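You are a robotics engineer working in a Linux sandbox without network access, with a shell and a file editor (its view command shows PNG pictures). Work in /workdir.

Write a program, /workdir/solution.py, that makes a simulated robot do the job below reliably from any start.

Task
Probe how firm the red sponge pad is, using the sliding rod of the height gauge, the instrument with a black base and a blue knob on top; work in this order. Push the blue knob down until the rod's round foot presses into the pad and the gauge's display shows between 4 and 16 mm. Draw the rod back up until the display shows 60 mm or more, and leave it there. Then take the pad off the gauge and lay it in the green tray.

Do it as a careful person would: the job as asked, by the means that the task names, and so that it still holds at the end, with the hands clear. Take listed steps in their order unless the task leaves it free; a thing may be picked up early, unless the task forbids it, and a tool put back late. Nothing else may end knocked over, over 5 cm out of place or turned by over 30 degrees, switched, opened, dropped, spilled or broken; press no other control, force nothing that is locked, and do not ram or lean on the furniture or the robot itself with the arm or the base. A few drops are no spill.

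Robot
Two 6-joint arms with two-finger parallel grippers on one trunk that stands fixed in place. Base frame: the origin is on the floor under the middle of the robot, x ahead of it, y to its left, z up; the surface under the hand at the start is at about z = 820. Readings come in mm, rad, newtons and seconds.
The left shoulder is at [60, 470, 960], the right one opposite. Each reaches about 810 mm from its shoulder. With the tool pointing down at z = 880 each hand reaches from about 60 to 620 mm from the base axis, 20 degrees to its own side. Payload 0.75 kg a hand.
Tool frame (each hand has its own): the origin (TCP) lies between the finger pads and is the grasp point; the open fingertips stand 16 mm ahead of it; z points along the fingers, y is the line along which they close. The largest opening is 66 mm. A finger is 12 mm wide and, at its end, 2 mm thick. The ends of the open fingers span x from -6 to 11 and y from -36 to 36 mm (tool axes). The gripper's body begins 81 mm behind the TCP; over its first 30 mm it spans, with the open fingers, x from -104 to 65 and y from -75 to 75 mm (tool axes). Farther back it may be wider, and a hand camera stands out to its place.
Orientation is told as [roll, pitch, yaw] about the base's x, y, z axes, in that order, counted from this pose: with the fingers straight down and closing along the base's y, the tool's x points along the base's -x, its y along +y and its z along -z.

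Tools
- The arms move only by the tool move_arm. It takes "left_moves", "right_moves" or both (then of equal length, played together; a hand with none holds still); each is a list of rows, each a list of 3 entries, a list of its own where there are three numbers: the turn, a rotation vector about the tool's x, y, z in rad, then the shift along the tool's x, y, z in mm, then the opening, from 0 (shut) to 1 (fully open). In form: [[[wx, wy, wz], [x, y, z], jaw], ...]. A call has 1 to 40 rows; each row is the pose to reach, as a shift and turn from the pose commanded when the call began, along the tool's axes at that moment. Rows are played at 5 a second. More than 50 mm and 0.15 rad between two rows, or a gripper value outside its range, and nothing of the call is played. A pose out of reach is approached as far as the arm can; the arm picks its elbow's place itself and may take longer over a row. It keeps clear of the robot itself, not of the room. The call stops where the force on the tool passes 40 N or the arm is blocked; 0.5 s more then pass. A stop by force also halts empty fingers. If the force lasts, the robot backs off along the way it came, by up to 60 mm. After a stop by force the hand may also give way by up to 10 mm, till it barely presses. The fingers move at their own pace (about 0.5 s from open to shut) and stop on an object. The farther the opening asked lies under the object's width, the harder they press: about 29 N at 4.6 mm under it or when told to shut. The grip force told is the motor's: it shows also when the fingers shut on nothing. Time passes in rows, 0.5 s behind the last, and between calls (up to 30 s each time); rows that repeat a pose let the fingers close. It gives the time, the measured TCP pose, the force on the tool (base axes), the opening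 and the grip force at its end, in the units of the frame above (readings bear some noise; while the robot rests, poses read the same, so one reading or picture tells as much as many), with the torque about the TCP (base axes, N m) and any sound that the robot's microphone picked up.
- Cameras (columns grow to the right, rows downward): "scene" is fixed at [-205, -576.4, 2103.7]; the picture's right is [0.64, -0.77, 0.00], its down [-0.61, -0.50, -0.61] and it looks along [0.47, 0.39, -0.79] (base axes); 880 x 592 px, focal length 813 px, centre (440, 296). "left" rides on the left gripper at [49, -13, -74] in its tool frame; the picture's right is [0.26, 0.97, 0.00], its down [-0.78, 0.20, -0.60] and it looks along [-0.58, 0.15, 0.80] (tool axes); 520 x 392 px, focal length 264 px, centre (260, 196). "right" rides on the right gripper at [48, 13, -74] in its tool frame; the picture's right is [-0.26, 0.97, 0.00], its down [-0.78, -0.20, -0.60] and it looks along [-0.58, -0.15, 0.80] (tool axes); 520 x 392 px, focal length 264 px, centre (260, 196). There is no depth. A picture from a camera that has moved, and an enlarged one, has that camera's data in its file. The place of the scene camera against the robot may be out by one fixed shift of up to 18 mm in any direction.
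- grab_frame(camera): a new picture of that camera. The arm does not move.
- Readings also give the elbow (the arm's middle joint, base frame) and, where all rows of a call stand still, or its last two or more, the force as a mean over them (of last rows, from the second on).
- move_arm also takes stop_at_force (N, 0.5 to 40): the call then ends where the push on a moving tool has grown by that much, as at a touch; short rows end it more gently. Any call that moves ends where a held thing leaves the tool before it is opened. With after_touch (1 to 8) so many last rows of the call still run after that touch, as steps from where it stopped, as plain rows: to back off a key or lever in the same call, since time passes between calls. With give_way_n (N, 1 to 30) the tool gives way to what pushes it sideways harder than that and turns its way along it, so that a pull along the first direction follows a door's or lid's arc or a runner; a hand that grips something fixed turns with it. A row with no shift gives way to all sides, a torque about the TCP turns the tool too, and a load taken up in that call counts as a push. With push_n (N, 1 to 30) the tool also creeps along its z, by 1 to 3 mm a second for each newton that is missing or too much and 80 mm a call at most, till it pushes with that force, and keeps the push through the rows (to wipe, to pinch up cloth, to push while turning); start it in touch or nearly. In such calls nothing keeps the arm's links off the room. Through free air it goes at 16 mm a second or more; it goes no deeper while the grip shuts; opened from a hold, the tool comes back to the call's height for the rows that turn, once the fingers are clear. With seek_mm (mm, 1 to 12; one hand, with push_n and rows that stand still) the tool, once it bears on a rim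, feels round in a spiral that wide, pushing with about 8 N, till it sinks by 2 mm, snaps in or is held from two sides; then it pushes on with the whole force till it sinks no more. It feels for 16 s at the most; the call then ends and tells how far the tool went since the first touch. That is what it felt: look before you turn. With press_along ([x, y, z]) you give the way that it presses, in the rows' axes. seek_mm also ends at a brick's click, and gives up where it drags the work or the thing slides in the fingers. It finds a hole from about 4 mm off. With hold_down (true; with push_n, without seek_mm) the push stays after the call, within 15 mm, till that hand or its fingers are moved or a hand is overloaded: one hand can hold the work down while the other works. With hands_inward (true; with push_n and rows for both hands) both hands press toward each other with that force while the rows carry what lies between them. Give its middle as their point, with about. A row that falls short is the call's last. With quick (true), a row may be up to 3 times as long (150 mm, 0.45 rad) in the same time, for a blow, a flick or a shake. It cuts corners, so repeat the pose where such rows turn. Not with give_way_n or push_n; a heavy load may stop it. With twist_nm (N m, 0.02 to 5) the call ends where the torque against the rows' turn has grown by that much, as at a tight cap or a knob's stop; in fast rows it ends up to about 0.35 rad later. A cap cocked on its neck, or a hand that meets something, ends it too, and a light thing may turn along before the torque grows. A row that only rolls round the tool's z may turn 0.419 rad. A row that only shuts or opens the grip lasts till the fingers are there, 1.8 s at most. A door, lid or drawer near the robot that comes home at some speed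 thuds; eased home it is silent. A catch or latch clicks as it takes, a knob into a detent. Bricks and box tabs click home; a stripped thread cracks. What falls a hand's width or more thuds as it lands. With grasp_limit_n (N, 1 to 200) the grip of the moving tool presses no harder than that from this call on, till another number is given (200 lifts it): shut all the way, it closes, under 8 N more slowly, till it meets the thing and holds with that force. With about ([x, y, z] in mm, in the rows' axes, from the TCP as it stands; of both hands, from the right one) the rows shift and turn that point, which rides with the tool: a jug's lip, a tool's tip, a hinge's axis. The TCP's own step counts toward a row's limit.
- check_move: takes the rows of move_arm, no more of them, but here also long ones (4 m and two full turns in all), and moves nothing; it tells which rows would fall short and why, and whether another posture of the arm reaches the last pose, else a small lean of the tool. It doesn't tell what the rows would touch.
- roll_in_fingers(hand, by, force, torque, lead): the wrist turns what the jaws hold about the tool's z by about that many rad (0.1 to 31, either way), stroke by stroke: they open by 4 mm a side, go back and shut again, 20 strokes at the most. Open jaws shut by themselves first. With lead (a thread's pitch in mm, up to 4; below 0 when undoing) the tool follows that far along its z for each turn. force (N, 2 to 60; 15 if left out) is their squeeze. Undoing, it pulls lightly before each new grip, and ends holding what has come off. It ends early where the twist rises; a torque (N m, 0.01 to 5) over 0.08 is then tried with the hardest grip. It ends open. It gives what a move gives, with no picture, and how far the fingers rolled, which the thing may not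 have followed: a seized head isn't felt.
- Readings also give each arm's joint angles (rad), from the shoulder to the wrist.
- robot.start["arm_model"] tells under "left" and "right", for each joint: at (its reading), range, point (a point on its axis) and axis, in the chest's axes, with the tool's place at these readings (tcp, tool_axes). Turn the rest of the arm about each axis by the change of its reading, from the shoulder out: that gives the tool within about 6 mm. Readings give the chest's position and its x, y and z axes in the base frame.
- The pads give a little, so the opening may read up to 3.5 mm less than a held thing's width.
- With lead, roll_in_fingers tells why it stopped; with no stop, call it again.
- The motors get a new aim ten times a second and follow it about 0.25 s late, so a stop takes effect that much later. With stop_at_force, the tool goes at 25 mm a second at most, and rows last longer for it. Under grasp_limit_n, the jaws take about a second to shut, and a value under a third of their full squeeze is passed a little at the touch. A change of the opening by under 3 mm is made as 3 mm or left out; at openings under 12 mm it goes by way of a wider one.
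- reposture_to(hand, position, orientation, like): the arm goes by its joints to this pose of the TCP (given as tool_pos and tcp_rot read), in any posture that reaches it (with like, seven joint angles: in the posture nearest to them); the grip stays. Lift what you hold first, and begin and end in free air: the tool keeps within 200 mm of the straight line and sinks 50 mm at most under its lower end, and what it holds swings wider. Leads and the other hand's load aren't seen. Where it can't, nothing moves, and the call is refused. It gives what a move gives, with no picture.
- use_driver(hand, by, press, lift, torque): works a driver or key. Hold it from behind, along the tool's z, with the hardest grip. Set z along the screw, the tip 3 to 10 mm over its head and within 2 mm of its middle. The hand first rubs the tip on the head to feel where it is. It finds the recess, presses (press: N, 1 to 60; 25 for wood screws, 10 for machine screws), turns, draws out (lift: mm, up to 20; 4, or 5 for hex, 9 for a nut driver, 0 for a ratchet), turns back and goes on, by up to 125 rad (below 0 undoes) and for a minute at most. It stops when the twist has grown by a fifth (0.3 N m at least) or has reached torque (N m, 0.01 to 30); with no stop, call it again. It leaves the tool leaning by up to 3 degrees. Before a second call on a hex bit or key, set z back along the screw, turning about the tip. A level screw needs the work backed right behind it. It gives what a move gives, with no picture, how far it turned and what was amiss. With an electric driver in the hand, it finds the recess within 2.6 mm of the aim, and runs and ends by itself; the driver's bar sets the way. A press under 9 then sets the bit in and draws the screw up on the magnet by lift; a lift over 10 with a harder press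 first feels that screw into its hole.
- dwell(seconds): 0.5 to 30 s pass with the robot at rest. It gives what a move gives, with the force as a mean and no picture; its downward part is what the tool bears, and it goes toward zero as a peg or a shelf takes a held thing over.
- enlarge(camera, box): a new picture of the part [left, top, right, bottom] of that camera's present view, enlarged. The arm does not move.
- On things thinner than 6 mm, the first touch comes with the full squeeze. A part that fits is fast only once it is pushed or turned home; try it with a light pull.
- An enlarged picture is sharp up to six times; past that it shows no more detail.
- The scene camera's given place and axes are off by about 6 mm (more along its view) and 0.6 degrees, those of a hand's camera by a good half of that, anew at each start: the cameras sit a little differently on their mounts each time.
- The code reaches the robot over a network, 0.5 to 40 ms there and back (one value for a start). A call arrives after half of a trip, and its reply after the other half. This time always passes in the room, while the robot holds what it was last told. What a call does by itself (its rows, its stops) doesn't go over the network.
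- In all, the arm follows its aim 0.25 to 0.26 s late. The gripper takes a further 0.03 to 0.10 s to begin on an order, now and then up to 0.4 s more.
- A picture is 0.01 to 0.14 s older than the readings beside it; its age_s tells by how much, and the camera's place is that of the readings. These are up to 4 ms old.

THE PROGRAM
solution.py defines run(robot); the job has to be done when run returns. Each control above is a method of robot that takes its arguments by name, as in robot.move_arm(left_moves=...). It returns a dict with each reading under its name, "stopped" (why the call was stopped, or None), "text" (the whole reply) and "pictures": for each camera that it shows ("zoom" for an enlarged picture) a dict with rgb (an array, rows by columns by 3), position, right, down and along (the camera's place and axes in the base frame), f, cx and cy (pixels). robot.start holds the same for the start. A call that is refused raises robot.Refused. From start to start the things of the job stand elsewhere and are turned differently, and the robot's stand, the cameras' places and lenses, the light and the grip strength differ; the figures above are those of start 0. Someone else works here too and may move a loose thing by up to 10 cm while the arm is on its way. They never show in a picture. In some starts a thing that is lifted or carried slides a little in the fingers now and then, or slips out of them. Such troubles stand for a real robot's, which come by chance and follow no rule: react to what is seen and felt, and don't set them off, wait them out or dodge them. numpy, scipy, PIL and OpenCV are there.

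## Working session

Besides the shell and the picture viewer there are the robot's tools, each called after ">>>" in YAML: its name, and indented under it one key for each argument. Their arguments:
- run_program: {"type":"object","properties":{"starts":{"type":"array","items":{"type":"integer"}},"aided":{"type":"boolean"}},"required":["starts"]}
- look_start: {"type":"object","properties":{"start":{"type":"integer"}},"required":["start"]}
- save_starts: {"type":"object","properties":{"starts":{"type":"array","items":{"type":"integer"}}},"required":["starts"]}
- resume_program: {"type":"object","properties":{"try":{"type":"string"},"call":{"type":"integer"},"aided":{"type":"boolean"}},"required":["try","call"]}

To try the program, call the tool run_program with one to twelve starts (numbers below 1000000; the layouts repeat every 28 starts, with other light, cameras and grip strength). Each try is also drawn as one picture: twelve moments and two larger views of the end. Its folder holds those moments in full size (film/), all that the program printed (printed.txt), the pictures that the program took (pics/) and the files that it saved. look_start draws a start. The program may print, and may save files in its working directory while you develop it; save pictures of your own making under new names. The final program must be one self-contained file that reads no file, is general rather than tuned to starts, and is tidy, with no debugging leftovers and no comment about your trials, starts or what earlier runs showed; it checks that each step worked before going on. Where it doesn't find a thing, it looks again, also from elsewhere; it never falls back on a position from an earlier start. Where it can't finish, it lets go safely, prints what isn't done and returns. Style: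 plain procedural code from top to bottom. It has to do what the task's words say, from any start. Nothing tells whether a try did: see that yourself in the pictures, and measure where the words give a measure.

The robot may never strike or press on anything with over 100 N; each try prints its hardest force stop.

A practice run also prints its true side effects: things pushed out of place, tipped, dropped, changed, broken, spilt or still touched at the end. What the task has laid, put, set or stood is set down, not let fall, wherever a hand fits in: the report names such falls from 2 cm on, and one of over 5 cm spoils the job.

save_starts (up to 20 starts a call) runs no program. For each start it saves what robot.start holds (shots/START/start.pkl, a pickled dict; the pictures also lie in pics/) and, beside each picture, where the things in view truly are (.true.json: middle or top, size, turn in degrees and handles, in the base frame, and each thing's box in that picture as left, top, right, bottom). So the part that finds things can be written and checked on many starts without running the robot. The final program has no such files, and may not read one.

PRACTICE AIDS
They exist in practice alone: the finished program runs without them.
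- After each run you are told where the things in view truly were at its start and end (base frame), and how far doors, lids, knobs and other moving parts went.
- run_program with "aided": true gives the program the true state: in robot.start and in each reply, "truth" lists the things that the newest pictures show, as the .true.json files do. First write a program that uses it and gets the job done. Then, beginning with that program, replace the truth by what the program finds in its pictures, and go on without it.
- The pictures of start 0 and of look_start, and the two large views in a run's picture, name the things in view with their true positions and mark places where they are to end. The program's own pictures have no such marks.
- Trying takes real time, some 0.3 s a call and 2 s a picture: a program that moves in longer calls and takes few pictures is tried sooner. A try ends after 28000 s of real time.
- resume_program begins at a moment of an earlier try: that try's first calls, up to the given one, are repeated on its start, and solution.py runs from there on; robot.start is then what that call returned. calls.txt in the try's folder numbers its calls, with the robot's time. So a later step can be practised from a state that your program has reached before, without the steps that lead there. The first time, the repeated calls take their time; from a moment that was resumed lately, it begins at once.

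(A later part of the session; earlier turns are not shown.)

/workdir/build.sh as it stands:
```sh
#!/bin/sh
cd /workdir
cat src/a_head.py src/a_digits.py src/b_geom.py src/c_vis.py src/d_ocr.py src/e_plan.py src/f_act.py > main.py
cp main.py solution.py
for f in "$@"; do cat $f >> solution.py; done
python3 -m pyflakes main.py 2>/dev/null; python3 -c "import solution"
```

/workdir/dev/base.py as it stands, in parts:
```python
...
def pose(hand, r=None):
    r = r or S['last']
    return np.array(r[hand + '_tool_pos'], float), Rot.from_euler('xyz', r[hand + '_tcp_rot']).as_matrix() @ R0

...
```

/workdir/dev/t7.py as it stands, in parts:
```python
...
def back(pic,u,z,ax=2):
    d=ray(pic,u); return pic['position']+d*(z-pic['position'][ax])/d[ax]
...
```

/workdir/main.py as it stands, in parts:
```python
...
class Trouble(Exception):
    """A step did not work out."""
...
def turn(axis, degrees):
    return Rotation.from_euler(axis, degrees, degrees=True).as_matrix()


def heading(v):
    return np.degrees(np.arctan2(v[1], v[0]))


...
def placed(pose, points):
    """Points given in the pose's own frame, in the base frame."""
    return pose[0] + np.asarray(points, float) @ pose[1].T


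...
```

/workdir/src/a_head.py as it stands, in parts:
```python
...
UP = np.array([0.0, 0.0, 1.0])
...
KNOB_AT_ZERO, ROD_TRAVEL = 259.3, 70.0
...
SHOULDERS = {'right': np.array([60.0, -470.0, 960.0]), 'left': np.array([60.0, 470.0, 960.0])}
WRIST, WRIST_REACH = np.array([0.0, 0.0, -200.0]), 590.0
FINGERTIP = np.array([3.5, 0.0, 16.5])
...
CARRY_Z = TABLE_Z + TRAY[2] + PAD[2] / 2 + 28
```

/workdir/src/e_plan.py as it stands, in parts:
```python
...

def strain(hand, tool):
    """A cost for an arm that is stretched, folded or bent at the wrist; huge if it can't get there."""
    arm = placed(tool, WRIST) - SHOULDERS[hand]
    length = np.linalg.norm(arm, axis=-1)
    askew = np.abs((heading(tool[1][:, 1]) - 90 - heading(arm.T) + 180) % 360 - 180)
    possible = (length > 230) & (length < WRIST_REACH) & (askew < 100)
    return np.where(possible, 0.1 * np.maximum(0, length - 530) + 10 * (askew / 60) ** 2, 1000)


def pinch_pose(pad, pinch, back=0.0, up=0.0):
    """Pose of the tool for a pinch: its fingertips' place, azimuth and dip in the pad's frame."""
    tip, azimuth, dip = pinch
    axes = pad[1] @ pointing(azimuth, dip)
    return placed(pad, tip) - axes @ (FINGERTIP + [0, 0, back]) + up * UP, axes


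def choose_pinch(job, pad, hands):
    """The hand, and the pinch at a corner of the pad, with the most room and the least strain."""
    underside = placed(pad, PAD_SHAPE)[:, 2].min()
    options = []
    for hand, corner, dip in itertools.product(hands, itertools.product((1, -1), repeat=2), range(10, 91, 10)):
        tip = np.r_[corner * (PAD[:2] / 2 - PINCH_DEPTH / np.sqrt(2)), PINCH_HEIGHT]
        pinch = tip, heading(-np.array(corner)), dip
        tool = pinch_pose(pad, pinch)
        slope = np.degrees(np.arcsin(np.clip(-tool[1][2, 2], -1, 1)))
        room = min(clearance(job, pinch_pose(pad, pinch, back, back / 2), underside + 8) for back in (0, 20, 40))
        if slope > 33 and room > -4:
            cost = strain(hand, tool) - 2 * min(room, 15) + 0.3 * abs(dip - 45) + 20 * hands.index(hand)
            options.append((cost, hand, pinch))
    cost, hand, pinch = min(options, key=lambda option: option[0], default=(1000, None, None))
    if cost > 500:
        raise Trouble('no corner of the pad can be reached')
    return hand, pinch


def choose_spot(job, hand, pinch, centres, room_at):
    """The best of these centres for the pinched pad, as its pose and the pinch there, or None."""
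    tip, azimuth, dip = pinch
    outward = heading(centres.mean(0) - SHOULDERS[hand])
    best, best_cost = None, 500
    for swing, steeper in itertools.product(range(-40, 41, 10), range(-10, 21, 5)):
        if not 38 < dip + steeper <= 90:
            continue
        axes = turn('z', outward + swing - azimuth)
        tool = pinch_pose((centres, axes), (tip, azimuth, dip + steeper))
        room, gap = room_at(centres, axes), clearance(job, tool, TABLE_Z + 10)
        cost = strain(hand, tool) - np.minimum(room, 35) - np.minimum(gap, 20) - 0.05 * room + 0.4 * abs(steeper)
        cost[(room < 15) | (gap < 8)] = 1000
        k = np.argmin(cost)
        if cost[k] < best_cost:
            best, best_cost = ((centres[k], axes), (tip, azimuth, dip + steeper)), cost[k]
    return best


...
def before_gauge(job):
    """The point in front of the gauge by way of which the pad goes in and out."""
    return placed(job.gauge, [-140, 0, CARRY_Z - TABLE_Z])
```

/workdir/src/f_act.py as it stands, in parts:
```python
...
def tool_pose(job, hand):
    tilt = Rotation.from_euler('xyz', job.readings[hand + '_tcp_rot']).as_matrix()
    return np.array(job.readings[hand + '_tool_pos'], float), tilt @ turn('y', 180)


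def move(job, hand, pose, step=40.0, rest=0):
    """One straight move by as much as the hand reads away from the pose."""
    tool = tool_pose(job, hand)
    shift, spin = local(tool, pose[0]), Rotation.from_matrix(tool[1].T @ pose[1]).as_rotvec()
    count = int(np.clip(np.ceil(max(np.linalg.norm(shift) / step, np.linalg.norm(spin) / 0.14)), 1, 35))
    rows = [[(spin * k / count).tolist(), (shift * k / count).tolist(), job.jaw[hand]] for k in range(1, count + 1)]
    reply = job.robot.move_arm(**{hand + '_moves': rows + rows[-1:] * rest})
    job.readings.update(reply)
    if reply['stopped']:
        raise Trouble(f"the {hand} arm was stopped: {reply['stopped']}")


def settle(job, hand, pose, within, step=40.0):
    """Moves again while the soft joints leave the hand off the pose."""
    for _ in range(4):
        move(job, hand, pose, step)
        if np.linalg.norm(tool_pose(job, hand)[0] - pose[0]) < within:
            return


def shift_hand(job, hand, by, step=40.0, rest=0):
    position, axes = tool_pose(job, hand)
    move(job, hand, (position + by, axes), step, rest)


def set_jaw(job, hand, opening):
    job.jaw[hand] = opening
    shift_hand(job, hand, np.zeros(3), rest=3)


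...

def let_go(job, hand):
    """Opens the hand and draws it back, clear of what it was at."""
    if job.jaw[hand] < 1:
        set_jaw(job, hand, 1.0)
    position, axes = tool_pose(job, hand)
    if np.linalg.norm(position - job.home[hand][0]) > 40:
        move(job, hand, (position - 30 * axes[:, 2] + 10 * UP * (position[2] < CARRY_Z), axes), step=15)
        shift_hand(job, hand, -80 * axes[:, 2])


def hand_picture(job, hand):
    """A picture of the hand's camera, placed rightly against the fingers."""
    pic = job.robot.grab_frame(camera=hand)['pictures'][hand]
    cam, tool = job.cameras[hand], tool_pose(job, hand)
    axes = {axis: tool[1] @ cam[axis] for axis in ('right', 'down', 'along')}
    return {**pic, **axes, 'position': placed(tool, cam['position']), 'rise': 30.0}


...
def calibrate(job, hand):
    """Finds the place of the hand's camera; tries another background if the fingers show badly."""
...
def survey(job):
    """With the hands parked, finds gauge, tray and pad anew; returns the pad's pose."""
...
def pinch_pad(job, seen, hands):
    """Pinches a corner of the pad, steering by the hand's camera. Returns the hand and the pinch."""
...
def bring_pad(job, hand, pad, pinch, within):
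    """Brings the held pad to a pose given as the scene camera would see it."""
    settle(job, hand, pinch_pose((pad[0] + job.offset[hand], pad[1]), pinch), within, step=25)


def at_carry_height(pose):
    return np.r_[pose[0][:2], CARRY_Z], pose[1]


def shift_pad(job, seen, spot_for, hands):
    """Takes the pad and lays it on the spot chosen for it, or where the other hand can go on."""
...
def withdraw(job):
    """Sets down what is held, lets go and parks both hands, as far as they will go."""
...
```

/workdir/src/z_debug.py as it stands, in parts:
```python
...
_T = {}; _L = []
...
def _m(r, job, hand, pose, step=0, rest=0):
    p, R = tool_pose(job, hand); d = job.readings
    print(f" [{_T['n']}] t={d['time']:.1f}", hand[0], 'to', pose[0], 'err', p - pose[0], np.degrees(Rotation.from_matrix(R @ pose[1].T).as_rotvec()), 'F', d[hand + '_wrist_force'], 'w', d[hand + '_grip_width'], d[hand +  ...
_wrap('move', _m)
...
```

View /tmp/m.png

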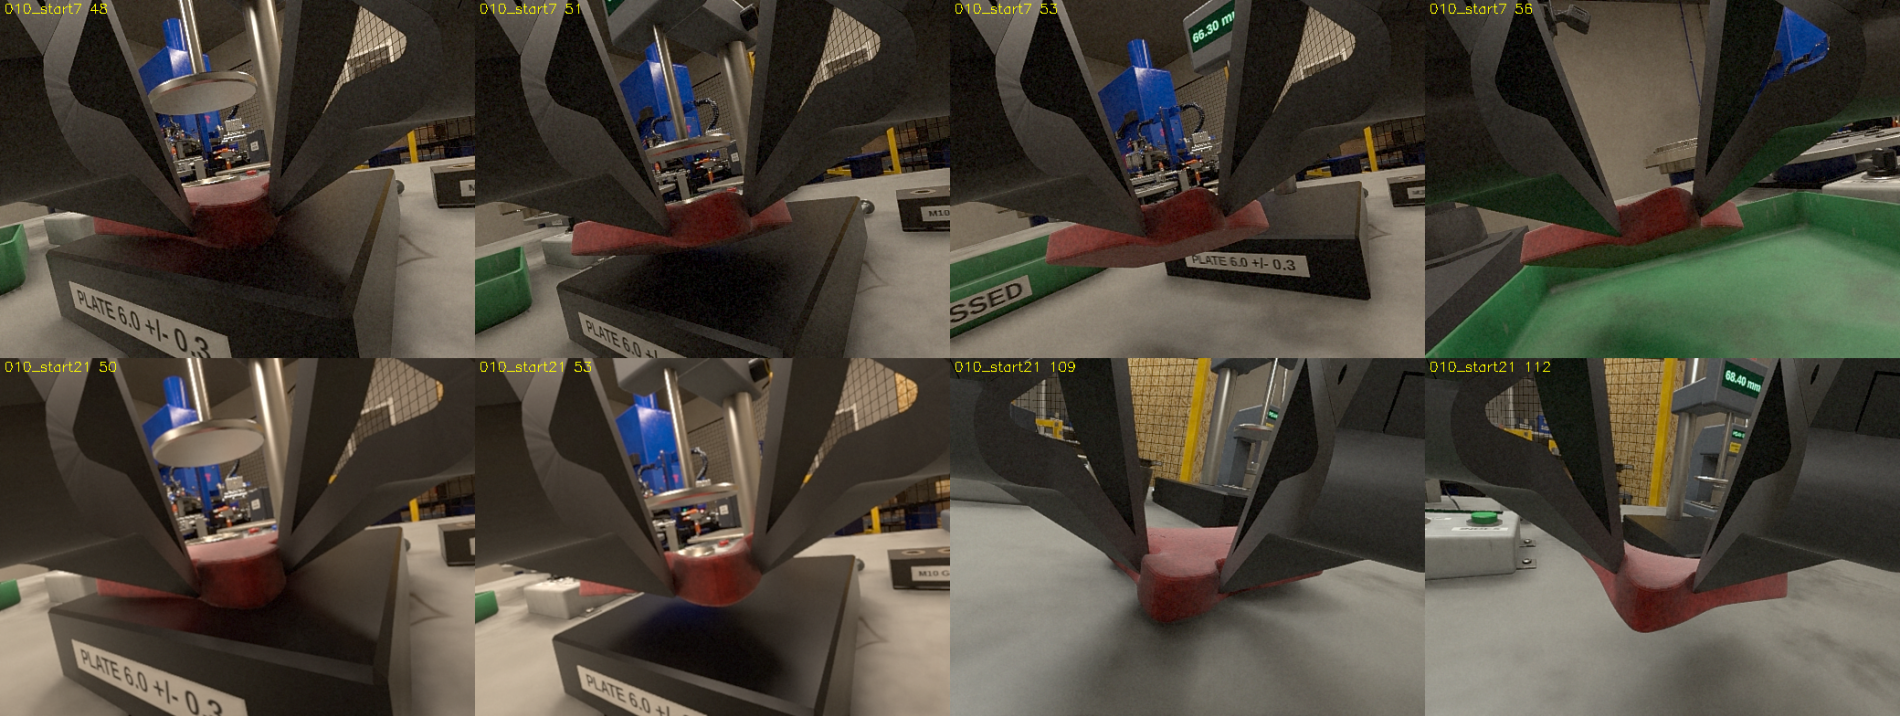

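```bash
cd /workdir; python3 - <<'EOF'
s=open('src/a_head.py').read()
s=s.replace("WRIST, WRIST_REACH = np.array([0.0, 0.0, -200.0]), 590.0","ARM_LINK, WRIST_REACH = 303.0, 585.0\nWRIST = np.array([0.0, 0.0, -200.0])")
open('src/a_head.py','w').write(s)

s=open('src/e_plan.py').read()
a=s.index('def strain'); b=s.index('def pinch_pose')
s=s[:a]+'''def strain(hand, tool):
    """A cost for the arm's posture; huge where it is out of reach or the wrist may wind up.

    The wrist winds up to its stops where the tool passes through the forearm's line or over it.
    """
    arm = placed(tool, WRIST) - SHOULDERS[hand]
    length, azimuth = np.linalg.norm(arm, axis=-1), np.radians(heading(arm.T))
    slope = np.arccos(np.minimum(1, length / 2 / ARM_LINK)) - np.arcsin(arm[..., 2] / length)
    x, y, z = tool[1][:, 2]
    ahead, aside = x * np.cos(azimuth) + y * np.sin(azimuth), y * np.cos(azimuth) - x * np.sin(azimuth)
    bend = np.hypot(aside, np.maximum(0, -z * np.cos(slope) - ahead * np.sin(slope)))
    askew = np.abs((heading(tool[1][:, 1]) - 90 - np.degrees(azimuth) + 180) % 360 - 180)
    cost = 0.1 * np.maximum(0, length - 530) + 10 * (askew / 60) ** 2 + 60 * np.maximum(0, 0.35 - bend)
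    return np.where((length > 200) & (length < WRIST_REACH) & (askew < 100) & (bend > 0.18), cost, 1000)


def passable(hand, poses):
    """Whether the arm can follow straight moves through all these poses."""
    for (start, axes), (end, end_axes) in zip(poses, poses[1:]):
        spin = Rotation.from_matrix(axes.T @ end_axes).as_rotvec()
        for part in np.linspace(0.1, 1, 12):
            tool = start + part * (end - start), axes @ Rotation.from_rotvec(part * spin).as_matrix()
            if strain(hand, tool) > 500:
                return False
    return True


'''+s[b:]
s=s.replace("""        if slope > 33 and room > -4:
""","""        if slope > 33 and room > -4 and passable(hand, [job.home[hand], pinch_pose(pad, pinch, 120, 50), tool]):
""")
s=s.replace("""        if cost[k] < best_cost:
            best, best_cost = ((centres[k], axes), (tip, azimuth, dip + steeper)), cost[k]
""","""        hover = pinch_pose(at_carry_height((centres[k] + job.offset[hand], axes)), pinch)
        if cost[k] < best_cost and passable(hand, [tool_pose(job, hand), hover, (tool[0][k], tool[1])]):
            best, best_cost = ((centres[k], axes), (tip, azimuth, dip + steeper)), cost[k]
""")
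s=s.replace("range(-40, 41, 10)","range(-50, 51, 10)")
s=s.replace('''def choose_spot''','''def at_carry_height(pose):
    return np.r_[pose[0][:2], CARRY_Z], pose[1]


def choose_spot''')
open('src/e_plan.py','w').write(s)

s=open('src/f_act.py').read()
s=s.replace('''def at_carry_height(pose):
    return np.r_[pose[0][:2], CARRY_Z], pose[1]


''','')
a=s.index('def let_go'); b=s.index('def hand_picture')
s=s[:a]+'''def let_go(job, hand):
    """Opens the hand, lifts it off what it was at, and draws it back."""
    if job.jaw[hand] < 1:
        set_jaw(job, hand, 1.0)
    position, axes = tool_pose(job, hand)
    if np.linalg.norm(position - job.home[hand][0]) > 40:
        settle(job, hand, (position + 28 * UP, axes), 10, step=15)
        shift_hand(job, hand, -100 * axes[:, 2])


'''+s[b:]
s=s.replace('''    if reply['stopped']:
        raise Trouble(f"the {hand} arm was stopped: {reply['stopped']}")
''','''    if 'held thing left' in (reply['stopped'] or ''):
        return False
    if reply['stopped']:
        raise Trouble(f"the {hand} arm {reply['stopped']}")
    return True
''')
open('src/f_act.py','w').write(s)
s=open('src/z_debug.py').read()
s=s.replace("d['stopped'] or '', d.get('sound') or '')","'j', np.degrees(d[hand + '_joint angles'])[4:].round(), (d['stopped'] or '')[:90], [l[:120] for l in d['text'].split('\\n') if 'reach' in l or 'sound' in l or 'hear' in l] or '')")
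open('src/z_debug.py','w').write(s)
EOF
cat > dev/x2.py <<'EOF'

def run(robot):
    global PINCH_DEPTH, PINCH_HEIGHT, PINCH_JAW
    job = SimpleNamespace(
        robot=robot, readings=dict(robot.start), cameras={}, gauge=None, tray=None,
        jaw={hand: 1.0 for hand in SHOULDERS}, offset={hand: np.zeros(3) for hand in SHOULDERS},
        reading=ROD_TRAVEL, holder=None, laid=False)
    job.home = {hand: tool_pose(job, hand) for hand in SHOULDERS}
    for hand in SHOULDERS: calibrate(job, hand)
    rng = np.random.default_rng(int(robot.start['pictures']['scene']['rgb'].sum()))
    pad = survey(job)
    def state():
        hand_picture(job, 'right'); t = _T['scouring pad']; tip = placed(tool_pose(job, 'right'), FINGERTIP)
        d = np.array(t['centre']) - tip
        return f"F {job.readings['right_grasp_force']} w {job.readings['right_grip_width']} d {np.hypot(*d[:2]):.0f} dz {d[2]:.0f} span {np.ptp([c[2] for c in t['corners']])} [{_T['n']}]"
    for trial in range(5):
        PINCH_DEPTH, PINCH_HEIGHT, PINCH_JAW = rng.choice([27, 31]), rng.choice([-5, -2, 1]), rng.choice([.5, .38, .26, .14])
        try:
            hand, pinch = pinch_pad(job, pad, ['right'])
            o = [state()]
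            level = turn('z', heading(pad[1][:, 0]))
            backward = level @ turn('z', pinch[1]) @ [-20, 0, 0]
            bring_pad(job, hand, at_carry_height((pad[0] + backward * (trial == 0), level)), pinch, 6)
            o += [state()]
            spot = before_gauge(job) + [-30, -10, 0]
            bring_pad(job, hand, (spot, level), pinch, 20)
            a = tool_pose(job, hand)[1]
            rows = [[[0, 0, 0], (a.T @ np.array(v, float)).tolist(), float(PINCH_JAW)] for v in [(0, -45, 0), (0, 0, 0), (-45, 0, 0), (0, 0, 0), (0, 0, 48), (0, 0, 0)] * 2]
            job.readings.update(robot.move_arm(right_moves=rows))
            o += [state()]
            print(f'depth {PINCH_DEPTH} h {PINCH_HEIGHT} jaw {PINCH_JAW} dip {pinch[2]} |', ' | '.join(o))
            bring_pad(job, hand, (np.r_[spot[:2], 830], level), pinch, 5)
            job.holder = None
            let_go(job, hand)
        except Trouble as e:
            print(f'depth {PINCH_DEPTH} h {PINCH_HEIGHT} jaw {PINCH_JAW} TROUBLE', e); withdraw(job)
        pad = survey(job)
EOF
cat dev/x2.py src/z_debug.py > /tmp/x.py; sed -i 's/job.jaw\[hand\]\] for k/float(job.jaw[hand])] for k/' src/f_act.py; ./build.sh /tmp/x.py
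```

```text
(no output)
```

>>> run_program:
  starts: [1,2,3,9,10,13,16,22,23,24]
  aided: true

```text
start 1: the program ran to its end; ended at 149 s after 135 calls; force stops 0; side effects: none; picture: runs/012_start1/film.png
truly, at the start (base frame, mm): gauge plunger middle [533.0, -210.0, 1026.0], slid to 1.3 (shut 0.0, open 70.0); scouring pad middle [513.0, -210.0, 868.0]; green tray top [357.0, 209.0, 823.0], turned -8.0 degrees; green tray middle [357.0, 209.0, 840.0], turned -8.0 degrees
truly, at the end (base frame, mm): gauge plunger middle [533.0, -210.0, 1026.0], slid to 1.5 (shut 0.0, open 70.0); scouring pad middle [375.0, -210.0, 828.0]; green tray top [357.0, 209.0, 823.0], turned -8.0 degrees; green tray middle [357.0, 209.0, 840.0], turned -8.0 degrees
truly, parts that move: gauge plunger slides from 0 (shut) to 70 (open) mm: 1.3 at the start, 1.3 to 1.5 on the way, 1.5 at the end; upper bench drawer slides from 0 (shut) to 360 (open) mm: 0 at the start, 0 to 0 on the way, 0 at the end; round table index button slides from 0 (shut) to 4 (open) mm: -0 at the start, -0 to -0 on the way, -0 at the end; round table power switch turns from 0 (shut) to 90 (open) degrees: 0 at the start, 0 to 0 on the way, 0 at the end
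depth 27 h -2 jaw 0.14 dip 40 | F 15.9 w 10.6 d 31 dz -1 span 6.0 [14] | F 0.0 w 9.9 d 47 dz -31 span 2.0 [18] | F 0.2 w 9.9 d 149 dz -45 span 2.0 [21]
depth 27 h -5 jaw 0.26 dip 40 | F 4.8 w 19.6 d 31 dz 1 span 7.0 [41] | F 3.5 w 17.8 d 32 dz -10 span 15.0 [45] | F 3.6 w 17.8 d 30 dz -19 span 38.0 [48]
depth 31 h 1 jaw 0.14 dip 70 | F 9.8 w 10.3 d 25 dz 6 span 29.0 [68] | F 0.1 w 8.8 d 41 dz -68 span 2.0 [72] | F 0.0 w 8.8 d 44 dz -85 span 2.0 [75]
depth 31 h -2 jaw 0.14 dip 70 | F 4.6 w 8.8 d 31 dz -0 span 7.0 [96] | F 0.1 w 9.5 d 41 dz -62 span 2.0 [99] | F 0.1 w 9.5 d 76 dz -76 span 2.0 [102]
depth 27 h -2 jaw 0.26 dip 40 | F 6.8 w 15.8 d 31 dz 1 span 7.0 [122] | F 2.5 w 16.5 d 31 dz -30 span 65.0 [125] | F 2.8 w 16.5 d 31 dz -30 span 64.0 [128]

start 2: the program ran to its end; ended at 123 s after 127 calls; force stops 1, the hardest at 40 N; side effects: none; picture: runs/012_start2/film.png
truly, at the start (base frame, mm): gauge plunger middle [533.0, -210.0, 1026.0], slid to 1.3 (shut 0.0, open 70.0); scouring pad middle [513.0, -210.0, 868.0]; green tray top [329.0, 198.0, 823.0], turned -88.0 degrees; green tray middle [329.0, 198.0, 840.0], turned -88.0 degrees
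truly, at the end (base frame, mm): gauge plunger middle [533.0, -210.0, 1026.0], slid to 1.4 (shut 0.0, open 70.0); scouring pad middle [354.0, -277.0, 828.0]; green tray top [329.0, 198.0, 823.0], turned -88.0 degrees; green tray middle [329.0, 198.0, 840.0], turned -88.0 degrees
truly, parts that move: gauge plunger slides from 0 (shut) to 70 (open) mm: 1.3 at the start, 1.3 to 1.4 on the way, 1.4 at the end; round table index button slides from 0 (shut) to 4 (open) mm: -0 at the start, -0 to -0 on the way, -0 at the end; upper bench drawer slides from 0 (shut) to 360 (open) mm: 0 at the start, 0 to 0 on the way, 0 at the end; round table power switch turns from 0 (shut) to 90 (open) degrees: 0 at the start, 0 to 0 on the way, 0 at the end
depth 27 h -5 jaw 0.5 dip 40 | F 2.6 w 33.1 d 42 dz 9 span 6.0 [14] | F 1.5 w 33.1 d 43 dz 3 span 5.0 [17] | F 2.2 w 33.1 d 45 dz 6 span 7.0 [20]
depth 27 h -2 jaw 0.5 dip 70 | F 4.3 w 32.2 d 24 dz 4 span 10.0 [41] | F 0.1 w 34.0 d 34 dz -63 span 2.0 [44] | F 0.1 w 34.0 d 28 dz -82 span 2.0 [47]
depth 27 h 1 jaw 0.38 dip 70 | F 7.1 w 23.4 d 22 dz 4 span 14.0 [68] | F 1.1 w 23.9 d 16 dz -30 span 68.0 [71] | F 0.0 w 23.6 d 5 dz -82 span 2.0 [74]
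depth 27 h -2 jaw 0.14 dip 50 | F 15.2 w 11.3 d 44 dz 12 span 16.0 [94] | F 0.0 w 7.9 d 64 dz -61 span 2.0 [98] | F 0.1 w 7.9 d 50 dz -76 span 2.0 [101]
depth 27 h -5 jaw 0.26 TROUBLE the right arm stopped in row 1 (right hand): the force on the tool passed its limit at 40 N (the readings are from after the stop); the commanded pose is now the measured one

start 3: the program ran to its end; ended at 144 s after 140 calls; force stops 0; side effects: none; picture: runs/012_start3/film.png
truly, at the start (base frame, mm): gauge plunger middle [583.0, -210.0, 1026.0], slid to 1.3 (shut 0.0, open 70.0); scouring pad middle [563.0, -210.0, 868.0]; green tray top [424.0, 207.0, 823.0], turned 45.0 degrees; green tray middle [424.0, 207.0, 840.0], turned 45.0 degrees
truly, at the end (base frame, mm): gauge plunger middle [583.0, -210.0, 1026.0], slid to 1.4 (shut 0.0, open 70.0); scouring pad middle [415.0, -217.0, 828.0]; green tray top [424.0, 207.0, 823.0], turned 45.0 degrees; green tray middle [424.0, 207.0, 840.0], turned 45.0 degrees
truly, parts that move: gauge plunger slides from 0 (shut) to 70 (open) mm: 1.3 at the start, 1.3 to 1.4 on the way, 1.4 at the end; round table index button slides from 0 (shut) to 4 (open) mm: -0 at the start, -0 to -0 on the way, -0 at the end; upper bench drawer slides from 0 (shut) to 360 (open) mm: 0 at the start, 0 to 0 on the way, 0 at the end
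depth 27 h -5 jaw 0.26 dip 40 | F 8.1 w 15.0 d 21 dz 3 span 3.0 [14] | F 3.3 w 17.2 d 24 dz -9 span 21.0 [17] | F 2.2 w 16.8 d 15 dz -33 span 67.0 [20]
depth 27 h -2 jaw 0.38 dip 40 | F 3.4 w 24.6 d 20 dz -4 span 6.0 [44] | F 1.3 w 23.9 d 17 dz -32 span 73.0 [47] | F 1.6 w 23.9 d 18 dz -32 span 71.0 [50]
depth 31 h 1 jaw 0.26 dip 40 | F 6.6 w 16.8 d 12 dz -6 span 20.0 [70] | F 0.1 w 17.5 d 16 dz -78 span 2.0 [73] | F 0.2 w 17.5 d 20 dz -97 span 2.0 [76]
depth 27 h -5 jaw 0.14 dip 50 | F 12.5 w 12.2 d 26 dz 2 span 4.0 [96] | F 8.7 w 10.6 d 22 dz -19 span 49.0 [99] | F 3.9 w 9.4 d 23 dz -32 span 69.0 [102]
depth 27 h -5 jaw 0.38 dip 50 | F 3.3 w 24.4 d 29 dz 2 span 7.0 [127] | F 2.6 w 24.2 d 30 dz -6 span 21.0 [130] | F 2.7 w 23.9 d 30 dz -8 span 26.0 [133]

start 9: the program ran to its end; ended at 67 s after 61 calls; force stops 0; side effects: none; picture: runs/012_start9/film.png
truly, at the start (base frame, mm): gauge plunger middle [533.0, -210.0, 1026.0], slid to 1.3 (shut 0.0, open 70.0); scouring pad middle [513.0, -210.0, 868.0]; green tray top [386.0, 190.0, 823.0], turned 22.0 degrees; green tray middle [386.0, 190.0, 840.0], turned 22.0 degrees
truly, at the end (base frame, mm): gauge plunger middle [533.0, -210.0, 1026.0], slid to 1.4 (shut 0.0, open 70.0); scouring pad middle [452.0, -214.0, 860.0]; green tray top [386.0, 190.0, 823.0], turned 22.0 degrees; green tray middle [386.0, 190.0, 840.0], turned 22.0 degrees
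truly, parts that move: gauge plunger slides from 0 (shut) to 70 (open) mm: 1.3 at the start, 1.3 to 1.4 on the way, 1.4 at the end; upper bench drawer slides from 0 (shut) to 360 (open) mm: 0 at the start, 0 to 0 on the way, 0 at the end; round table index button slides from 0 (shut) to 4 (open) mm: -0 at the start, -0 to -0 on the way, -0 at the end
depth 31 h -2 jaw 0.14 dip 40 | F 12.3 w 12.0 d 31 dz 7 span 10.0 [14] | F 0.1 w 10.1 d 44 dz -24 span 56.0 [19] | F 0.0 w 10.1 d 112 dz -39 span 59.0 [22]
depth 27 h -5 jaw 0.38 TROUBLE the pad is not where it was seen
depth 31 h -5 jaw 0.38 TROUBLE the pad is not where it was seen
depth 27 h -2 jaw 0.14 TROUBLE the pad is not where it was seen
depth 27 h -2 jaw 0.38 TROUBLE the pad is not where it was seen

start 10: the program ran to its end; ended at 106 s after 107 calls; force stops 3, the hardest at 43 N; side effects: none; picture: runs/012_start10/film.png
truly, at the start (base frame, mm): gauge plunger middle [533.0, -210.0, 1026.0], slid to 1.3 (shut 0.0, open 70.0); scouring pad middle [513.0, -210.0, 868.0]; green tray top [430.0, 202.0, 823.0], turned -108.0 degrees; green tray middle [430.0, 202.0, 840.0], turned -108.0 degrees
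truly, at the end (base frame, mm): gauge plunger middle [533.0, -210.0, 1026.0], slid to 1.5 (shut 0.0, open 70.0); scouring pad middle [408.0, -257.0, 828.0]; green tray top [430.0, 202.0, 823.0], turned -108.0 degrees; green tray middle [430.0, 202.0, 840.0], turned -108.0 degrees
truly, parts that move: gauge plunger slides from 0 (shut) to 70 (open) mm: 1.3 at the start, 1.3 to 1.5 on the way, 1.5 at the end; upper bench drawer slides from 0 (shut) to 360 (open) mm: 0 at the start, 0 to 0 on the way, 0 at the end; round table index button slides from 0 (shut) to 4 (open) mm: -0 at the start, -0 to -0 on the way, -0 at the end
depth 31 h -5 jaw 0.14 dip 40 | F 14.8 w 11.6 d 28 dz 1 span 9.0 [14] | F 0.4 w 9.0 d 28 dz -13 span 30.0 [17] | F 0.5 w 9.0 d 23 dz -20 span 51.0 [20]
depth 27 h -2 jaw 0.14 dip 70 | F 14.6 w 11.6 d 25 dz 6 span 17.0 [43] | F 0.0 w 8.1 d 26 dz -58 span 2.0 [47] | F 0.1 w 8.1 d 54 dz -75 span 2.0 [50]
depth 31 h -5 jaw 0.14 TROUBLE the right arm stopped in row 1 (right hand): the force on the tool passed its limit at 40 N (the readings are from after the stop); the commanded pose is now the measured one
depth 31 h -5 jaw 0.14 TROUBLE the right arm stopped in row 1 (right hand): the force on the tool passed its limit at 41 N (the readings are from after the stop); the commanded pose is now the measured one
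depth 27 h -5 jaw 0.14 TROUBLE the right arm stopped in row 1 (right hand): the force on the tool passed its limit at 43 N (the readings are from after the stop); the commanded pose is now the measured one

start 13: the program ran to its end; ended at 121 s after 121 calls; force stops 1, the hardest at 63 N; side effects: none; picture: runs/012_start13/film.png
truly, at the start (base frame, mm): gauge plunger middle [533.0, -210.0, 1026.0], slid to 1.3 (shut 0.0, open 70.0); scouring pad middle [513.0, -210.0, 868.0]; green tray top [332.0, 153.0, 823.0], turned -7.0 degrees
truly, at the end (base frame, mm): gauge plunger middle [533.0, -210.0, 1026.0], slid to 1.3 (shut 0.0, open 70.0); scouring pad middle [355.0, -207.0, 828.0]; green tray top [332.0, 153.0, 823.0], turned -7.0 degrees
truly, parts that move: gauge plunger slides from 0 (shut) to 70 (open) mm: 1.3 at the start, 1.3 to 1.3 on the way, 1.3 at the end; upper bench drawer slides from 0 (shut) to 360 (open) mm: 0 at the start, 0 to 0 on the way, 0 at the end; round table index button slides from 0 (shut) to 4 (open) mm: -0 at the start, -0 to -0 on the way, -0 at the end
depth 31 h 1 jaw 0.38 dip 40 | F 4.2 w 24.6 d 18 dz -4 span 12.0 [14] | F 1.9 w 23.9 d 19 dz -18 span 20.0 [17] | F 0.0 w 26.2 d 48 dz -88 span 2.0 [20]
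depth 31 h 1 jaw 0.5 dip 50 | F 2.5 w 31.5 d 19 dz -3 span 8.0 [40] | F 1.6 w 32.2 d 20 dz -22 span 50.0 [43] | F 1.7 w 32.2 d 22 dz -22 span 48.0 [46]
depth 27 h -2 jaw 0.5 dip 50 | F 1.9 w 31.3 d 25 dz -1 span 7.0 [66] | F 2.5 w 32.2 d 32 dz -2 span 9.0 [69] | F 1.8 w 32.2 d 32 dz -3 span 10.0 [72]
depth 31 h 1 jaw 0.5 dip 70 | F 4.1 w 35.2 d 27 dz 6 span 9.0 [92] | F 0.0 w 33.4 d 35 dz -62 span 2.0 [96] | F 0.0 w 33.4 d 35 dz -82 span 2.0 [99]
depth 27 h -5 jaw 0.38 TROUBLE the right arm stopped in row 1 (right hand): the force on the tool passed its limit at 63 N (the readings are from after the stop); the commanded pose is now the measured one

start 16: the program ran to its end; ended at 137 s after 135 calls; force stops 0; side effects: none; picture: runs/012_start16/film.png
truly, at the start (base frame, mm): gauge plunger middle [533.0, -210.0, 1026.0], slid to 1.3 (shut 0.0, open 70.0); scouring pad middle [513.0, -210.0, 868.0]; green tray top [352.0, 183.0, 823.0], turned -72.0 degrees; green tray middle [352.0, 183.0, 840.0], turned -72.0 degrees
truly, at the end (base frame, mm): gauge plunger middle [533.0, -210.0, 1026.0], slid to 1.3 (shut 0.0, open 70.0); scouring pad middle [381.0, -234.0, 828.0]; green tray top [352.0, 183.0, 823.0], turned -72.0 degrees; green tray middle [352.0, 183.0, 840.0], turned -72.0 degrees
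truly, parts that move: gauge plunger slides from 0 (shut) to 70 (open) mm: 1.3 at the start, 1.3 to 1.3 on the way, 1.3 at the end; round table index button slides from 0 (shut) to 4 (open) mm: -0 at the start, -0 to -0 on the way, -0 at the end; upper bench drawer slides from 0 (shut) to 360 (open) mm: 0 at the start, 0 to 0 on the way, 0 at the end
depth 27 h 1 jaw 0.14 dip 40 | F 5.2 w 8.2 d 36 dz 1 span 34.0 [14] | F 0.0 w 7.9 d 45 dz -33 span 2.0 [17] | F 0.1 w 7.9 d 159 dz -45 span 2.0 [20]
depth 27 h -2 jaw 0.14 dip 40 | F 13.2 w 11.8 d 39 dz -1 span 8.0 [40] | F 0.1 w 8.7 d 53 dz -24 span 2.0 [45] | F 0.0 w 8.7 d 146 dz -47 span 2.0 [48]
depth 27 h 1 jaw 0.26 dip 40 | F 6.3 w 15.7 d 38 dz -1 span 20.0 [68] | F 1.6 w 16.2 d 42 dz -21 span 14.0 [71] | F 1.9 w 16.2 d 30 dz -38 span 68.0 [74]
depth 27 h -2 jaw 0.26 dip 50 | F 8.3 w 16.4 d 39 dz 2 span 7.0 [94] | F 3.1 w 16.6 d 31 dz -32 span 66.0 [97] | F 2.5 w 16.6 d 27 dz -37 span 80.0 [100]
depth 27 h 1 jaw 0.26 dip 70 | F 11.5 w 11.1 d 19 dz -0 span 14.0 [122] | F 0.0 w 17.0 d 21 dz -67 span 2.0 [125] | F 0.0 w 17.0 d 25 dz -84 span 2.0 [128]

start 22: the program ran to its end; ended at 144 s after 143 calls; force stops 0; side effects: none; picture: runs/012_start22/film.png
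truly, at the start (base frame, mm): gauge plunger middle [533.0, -210.0, 1026.0], slid to 1.3 (shut 0.0, open 70.0); scouring pad middle [513.0, -210.0, 868.0]; green tray top [332.0, 183.0, 823.0], turned 2.0 degrees; green tray middle [332.0, 183.0, 840.0], turned 2.0 degrees
truly, at the end (base frame, mm): gauge plunger middle [533.0, -210.0, 1026.0], slid to 1.3 (shut 0.0, open 70.0); scouring pad middle [359.0, -201.0, 828.0]; green tray top [332.0, 183.0, 823.0], turned 2.0 degrees; green tray middle [332.0, 183.0, 840.0], turned 2.0 degrees
truly, parts that move: gauge plunger slides from 0 (shut) to 70 (open) mm: 1.3 at the start, 1.3 to 1.3 on the way, 1.3 at the end; round table index button slides from 0 (shut) to 4 (open) mm: -0 at the start, -0 to -0 on the way, -0 at the end; round table power switch turns from 0 (shut) to 90 (open) degrees: 0 at the start, 0 to 0 on the way, 0 at the end; scale power button slides from 0 (shut) to 4 (open) mm: -0 at the start, -0 to -0 on the way, -0 at the end; scale tare button slides from 0 (shut) to 4 (open) mm: -0 at the start, -0 to -0 on the way, -0 at the end
depth 31 h 1 jaw 0.38 dip 40 | F 4.3 w 24.0 d 37 dz 1 span 13.0 [14] | F 2.1 w 24.4 d 37 dz -16 span 18.0 [17] | F 1.4 w 24.0 d 22 dz -39 span 45.0 [20]
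depth 27 h -2 jaw 0.26 dip 70 | F 5.5 w 18.0 d 24 dz 4 span 24.0 [43] | F 0.2 w 16.0 d 36 dz -63 span 2.0 [47] | F 0.0 w 16.0 d 38 dz -80 span 2.0 [50]
depth 27 h 1 jaw 0.14 dip 50 | F 12.3 w 11.2 d 38 dz 4 span 10.0 [72] | F 0.1 w 8.8 d 41 dz -63 span 2.0 [76] | F 0.0 w 8.8 d 42 dz -79 span 2.0 [79]
depth 27 h 1 jaw 0.5 dip 50 | F 2.5 w 33.6 d 39 dz 5 span 7.0 [99] | F 2.2 w 33.2 d 39 dz -9 span 25.0 [102] | F 0.9 w 32.8 d 22 dz -35 span 10.0 [105]
depth 31 h -5 jaw 0.5 dip 50 | F 6.6 w 34.4 d 36 dz 5 span 6.0 [128] | F 1.4 w 32.8 d 30 dz -27 span 59.0 [132] | F 1.0 w 32.8 d 28 dz -30 span 63.0 [135]

start 23: the program ran to its end; ended at 48 s after 41 calls; force stops 0; side effects: none; picture: runs/012_start23/film.png
truly, at the start (base frame, mm): gauge plunger middle [533.0, -210.0, 1026.0], slid to 1.3 (shut 0.0, open 70.0); scouring pad middle [513.0, -210.0, 868.0]; green tray top [378.0, 205.0, 823.0], turned 39.0 degrees; green tray middle [378.0, 205.0, 840.0], turned 39.0 degrees
truly, at the end (base frame, mm): gauge plunger middle [533.0, -210.0, 1026.0], slid to 1.3 (shut 0.0, open 70.0); scouring pad middle [513.0, -210.0, 868.0]; green tray top [378.0, 205.0, 823.0], turned 39.0 degrees; green tray middle [378.0, 205.0, 840.0], turned 39.0 degrees
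truly, parts that move: gauge plunger slides from 0 (shut) to 70 (open) mm: 1.3 at the start, 1.3 to 1.3 on the way, 1.3 at the end; round table index button slides from 0 (shut) to 4 (open) mm: -0 at the start, -0 to -0 on the way, -0 at the end
depth 31 h -2 jaw 0.26 TROUBLE the pad is not where it was seen
depth 31 h -2 jaw 0.26 TROUBLE the pad is not where it was seen
depth 31 h -2 jaw 0.26 TROUBLE the pad is not where it was seen
depth 27 h -2 jaw 0.38 TROUBLE the pad is not where it was seen
depth 31 h 1 jaw 0.26 TROUBLE the pad is not where it was seen

start 24: the program ran to its end; ended at 126 s after 129 calls; force stops 1, the hardest at 40 N; side effects: none; picture: runs/012_start24/film.png
truly, at the start (base frame, mm): gauge plunger middle [533.0, -210.0, 1026.0], slid to 1.3 (shut 0.0, open 70.0); scouring pad middle [513.0, -210.0, 868.0]; green tray top [385.0, 225.0, 823.0], turned -77.0 degrees; green tray middle [385.0, 225.0, 840.0], turned -77.0 degrees
truly, at the end (base frame, mm): gauge plunger middle [533.0, -210.0, 1026.0], slid to 1.4 (shut 0.0, open 70.0); scouring pad middle [292.0, -208.0, 828.0]; green tray top [385.0, 225.0, 823.0], turned -77.0 degrees; green tray middle [385.0, 225.0, 840.0], turned -77.0 degrees
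truly, parts that move: gauge plunger slides from 0 (shut) to 70 (open) mm: 1.3 at the start, 1.3 to 1.4 on the way, 1.4 at the end; upper bench drawer slides from 0 (shut) to 360 (open) mm: 0 at the start, 0 to 0 on the way, 0 at the end; round table index button slides from 0 (shut) to 4 (open) mm: -0 at the start, -0 to -0 on the way, -0 at the end
depth 27 h -5 jaw 0.26 dip 40 | F 4.8 w 18.7 d 33 dz 5 span 3.0 [14] | F 4.1 w 18.7 d 33 dz -7 span 22.0 [17] | F 3.3 w 18.3 d 32 dz -16 span 41.0 [20]
depth 31 h -5 jaw 0.38 dip 50 | F 3.3 w 27.3 d 30 dz 6 span 3.0 [40] | F 2.2 w 25.0 d 25 dz -26 span 65.0 [44] | F 2.5 w 25.0 d 24 dz -26 span 66.0 [47]
depth 31 h 1 jaw 0.38 dip 50 | F 3.9 w 25.7 d 27 dz 6 span 16.0 [69] | F 0.8 w 24.6 d 21 dz -32 span 65.0 [73] | F 0.1 w 24.2 d 15 dz -84 span 2.0 [76]
depth 31 h -5 jaw 0.38 TROUBLE the right arm stopped in row 1 (right hand): the force on the tool passed its limit at 40 N (the readings are from after the stop); the commanded pose is now the measured one
depth 31 h -2 jaw 0.38 dip 70 | F 8.0 w 26.9 d 21 dz 9 span 7.0 [115] | F 0.1 w 24.2 d 30 dz -61 span 2.0 [119] | F 0.1 w 24.2 d 57 dz -81 span 2.0 [122]
```

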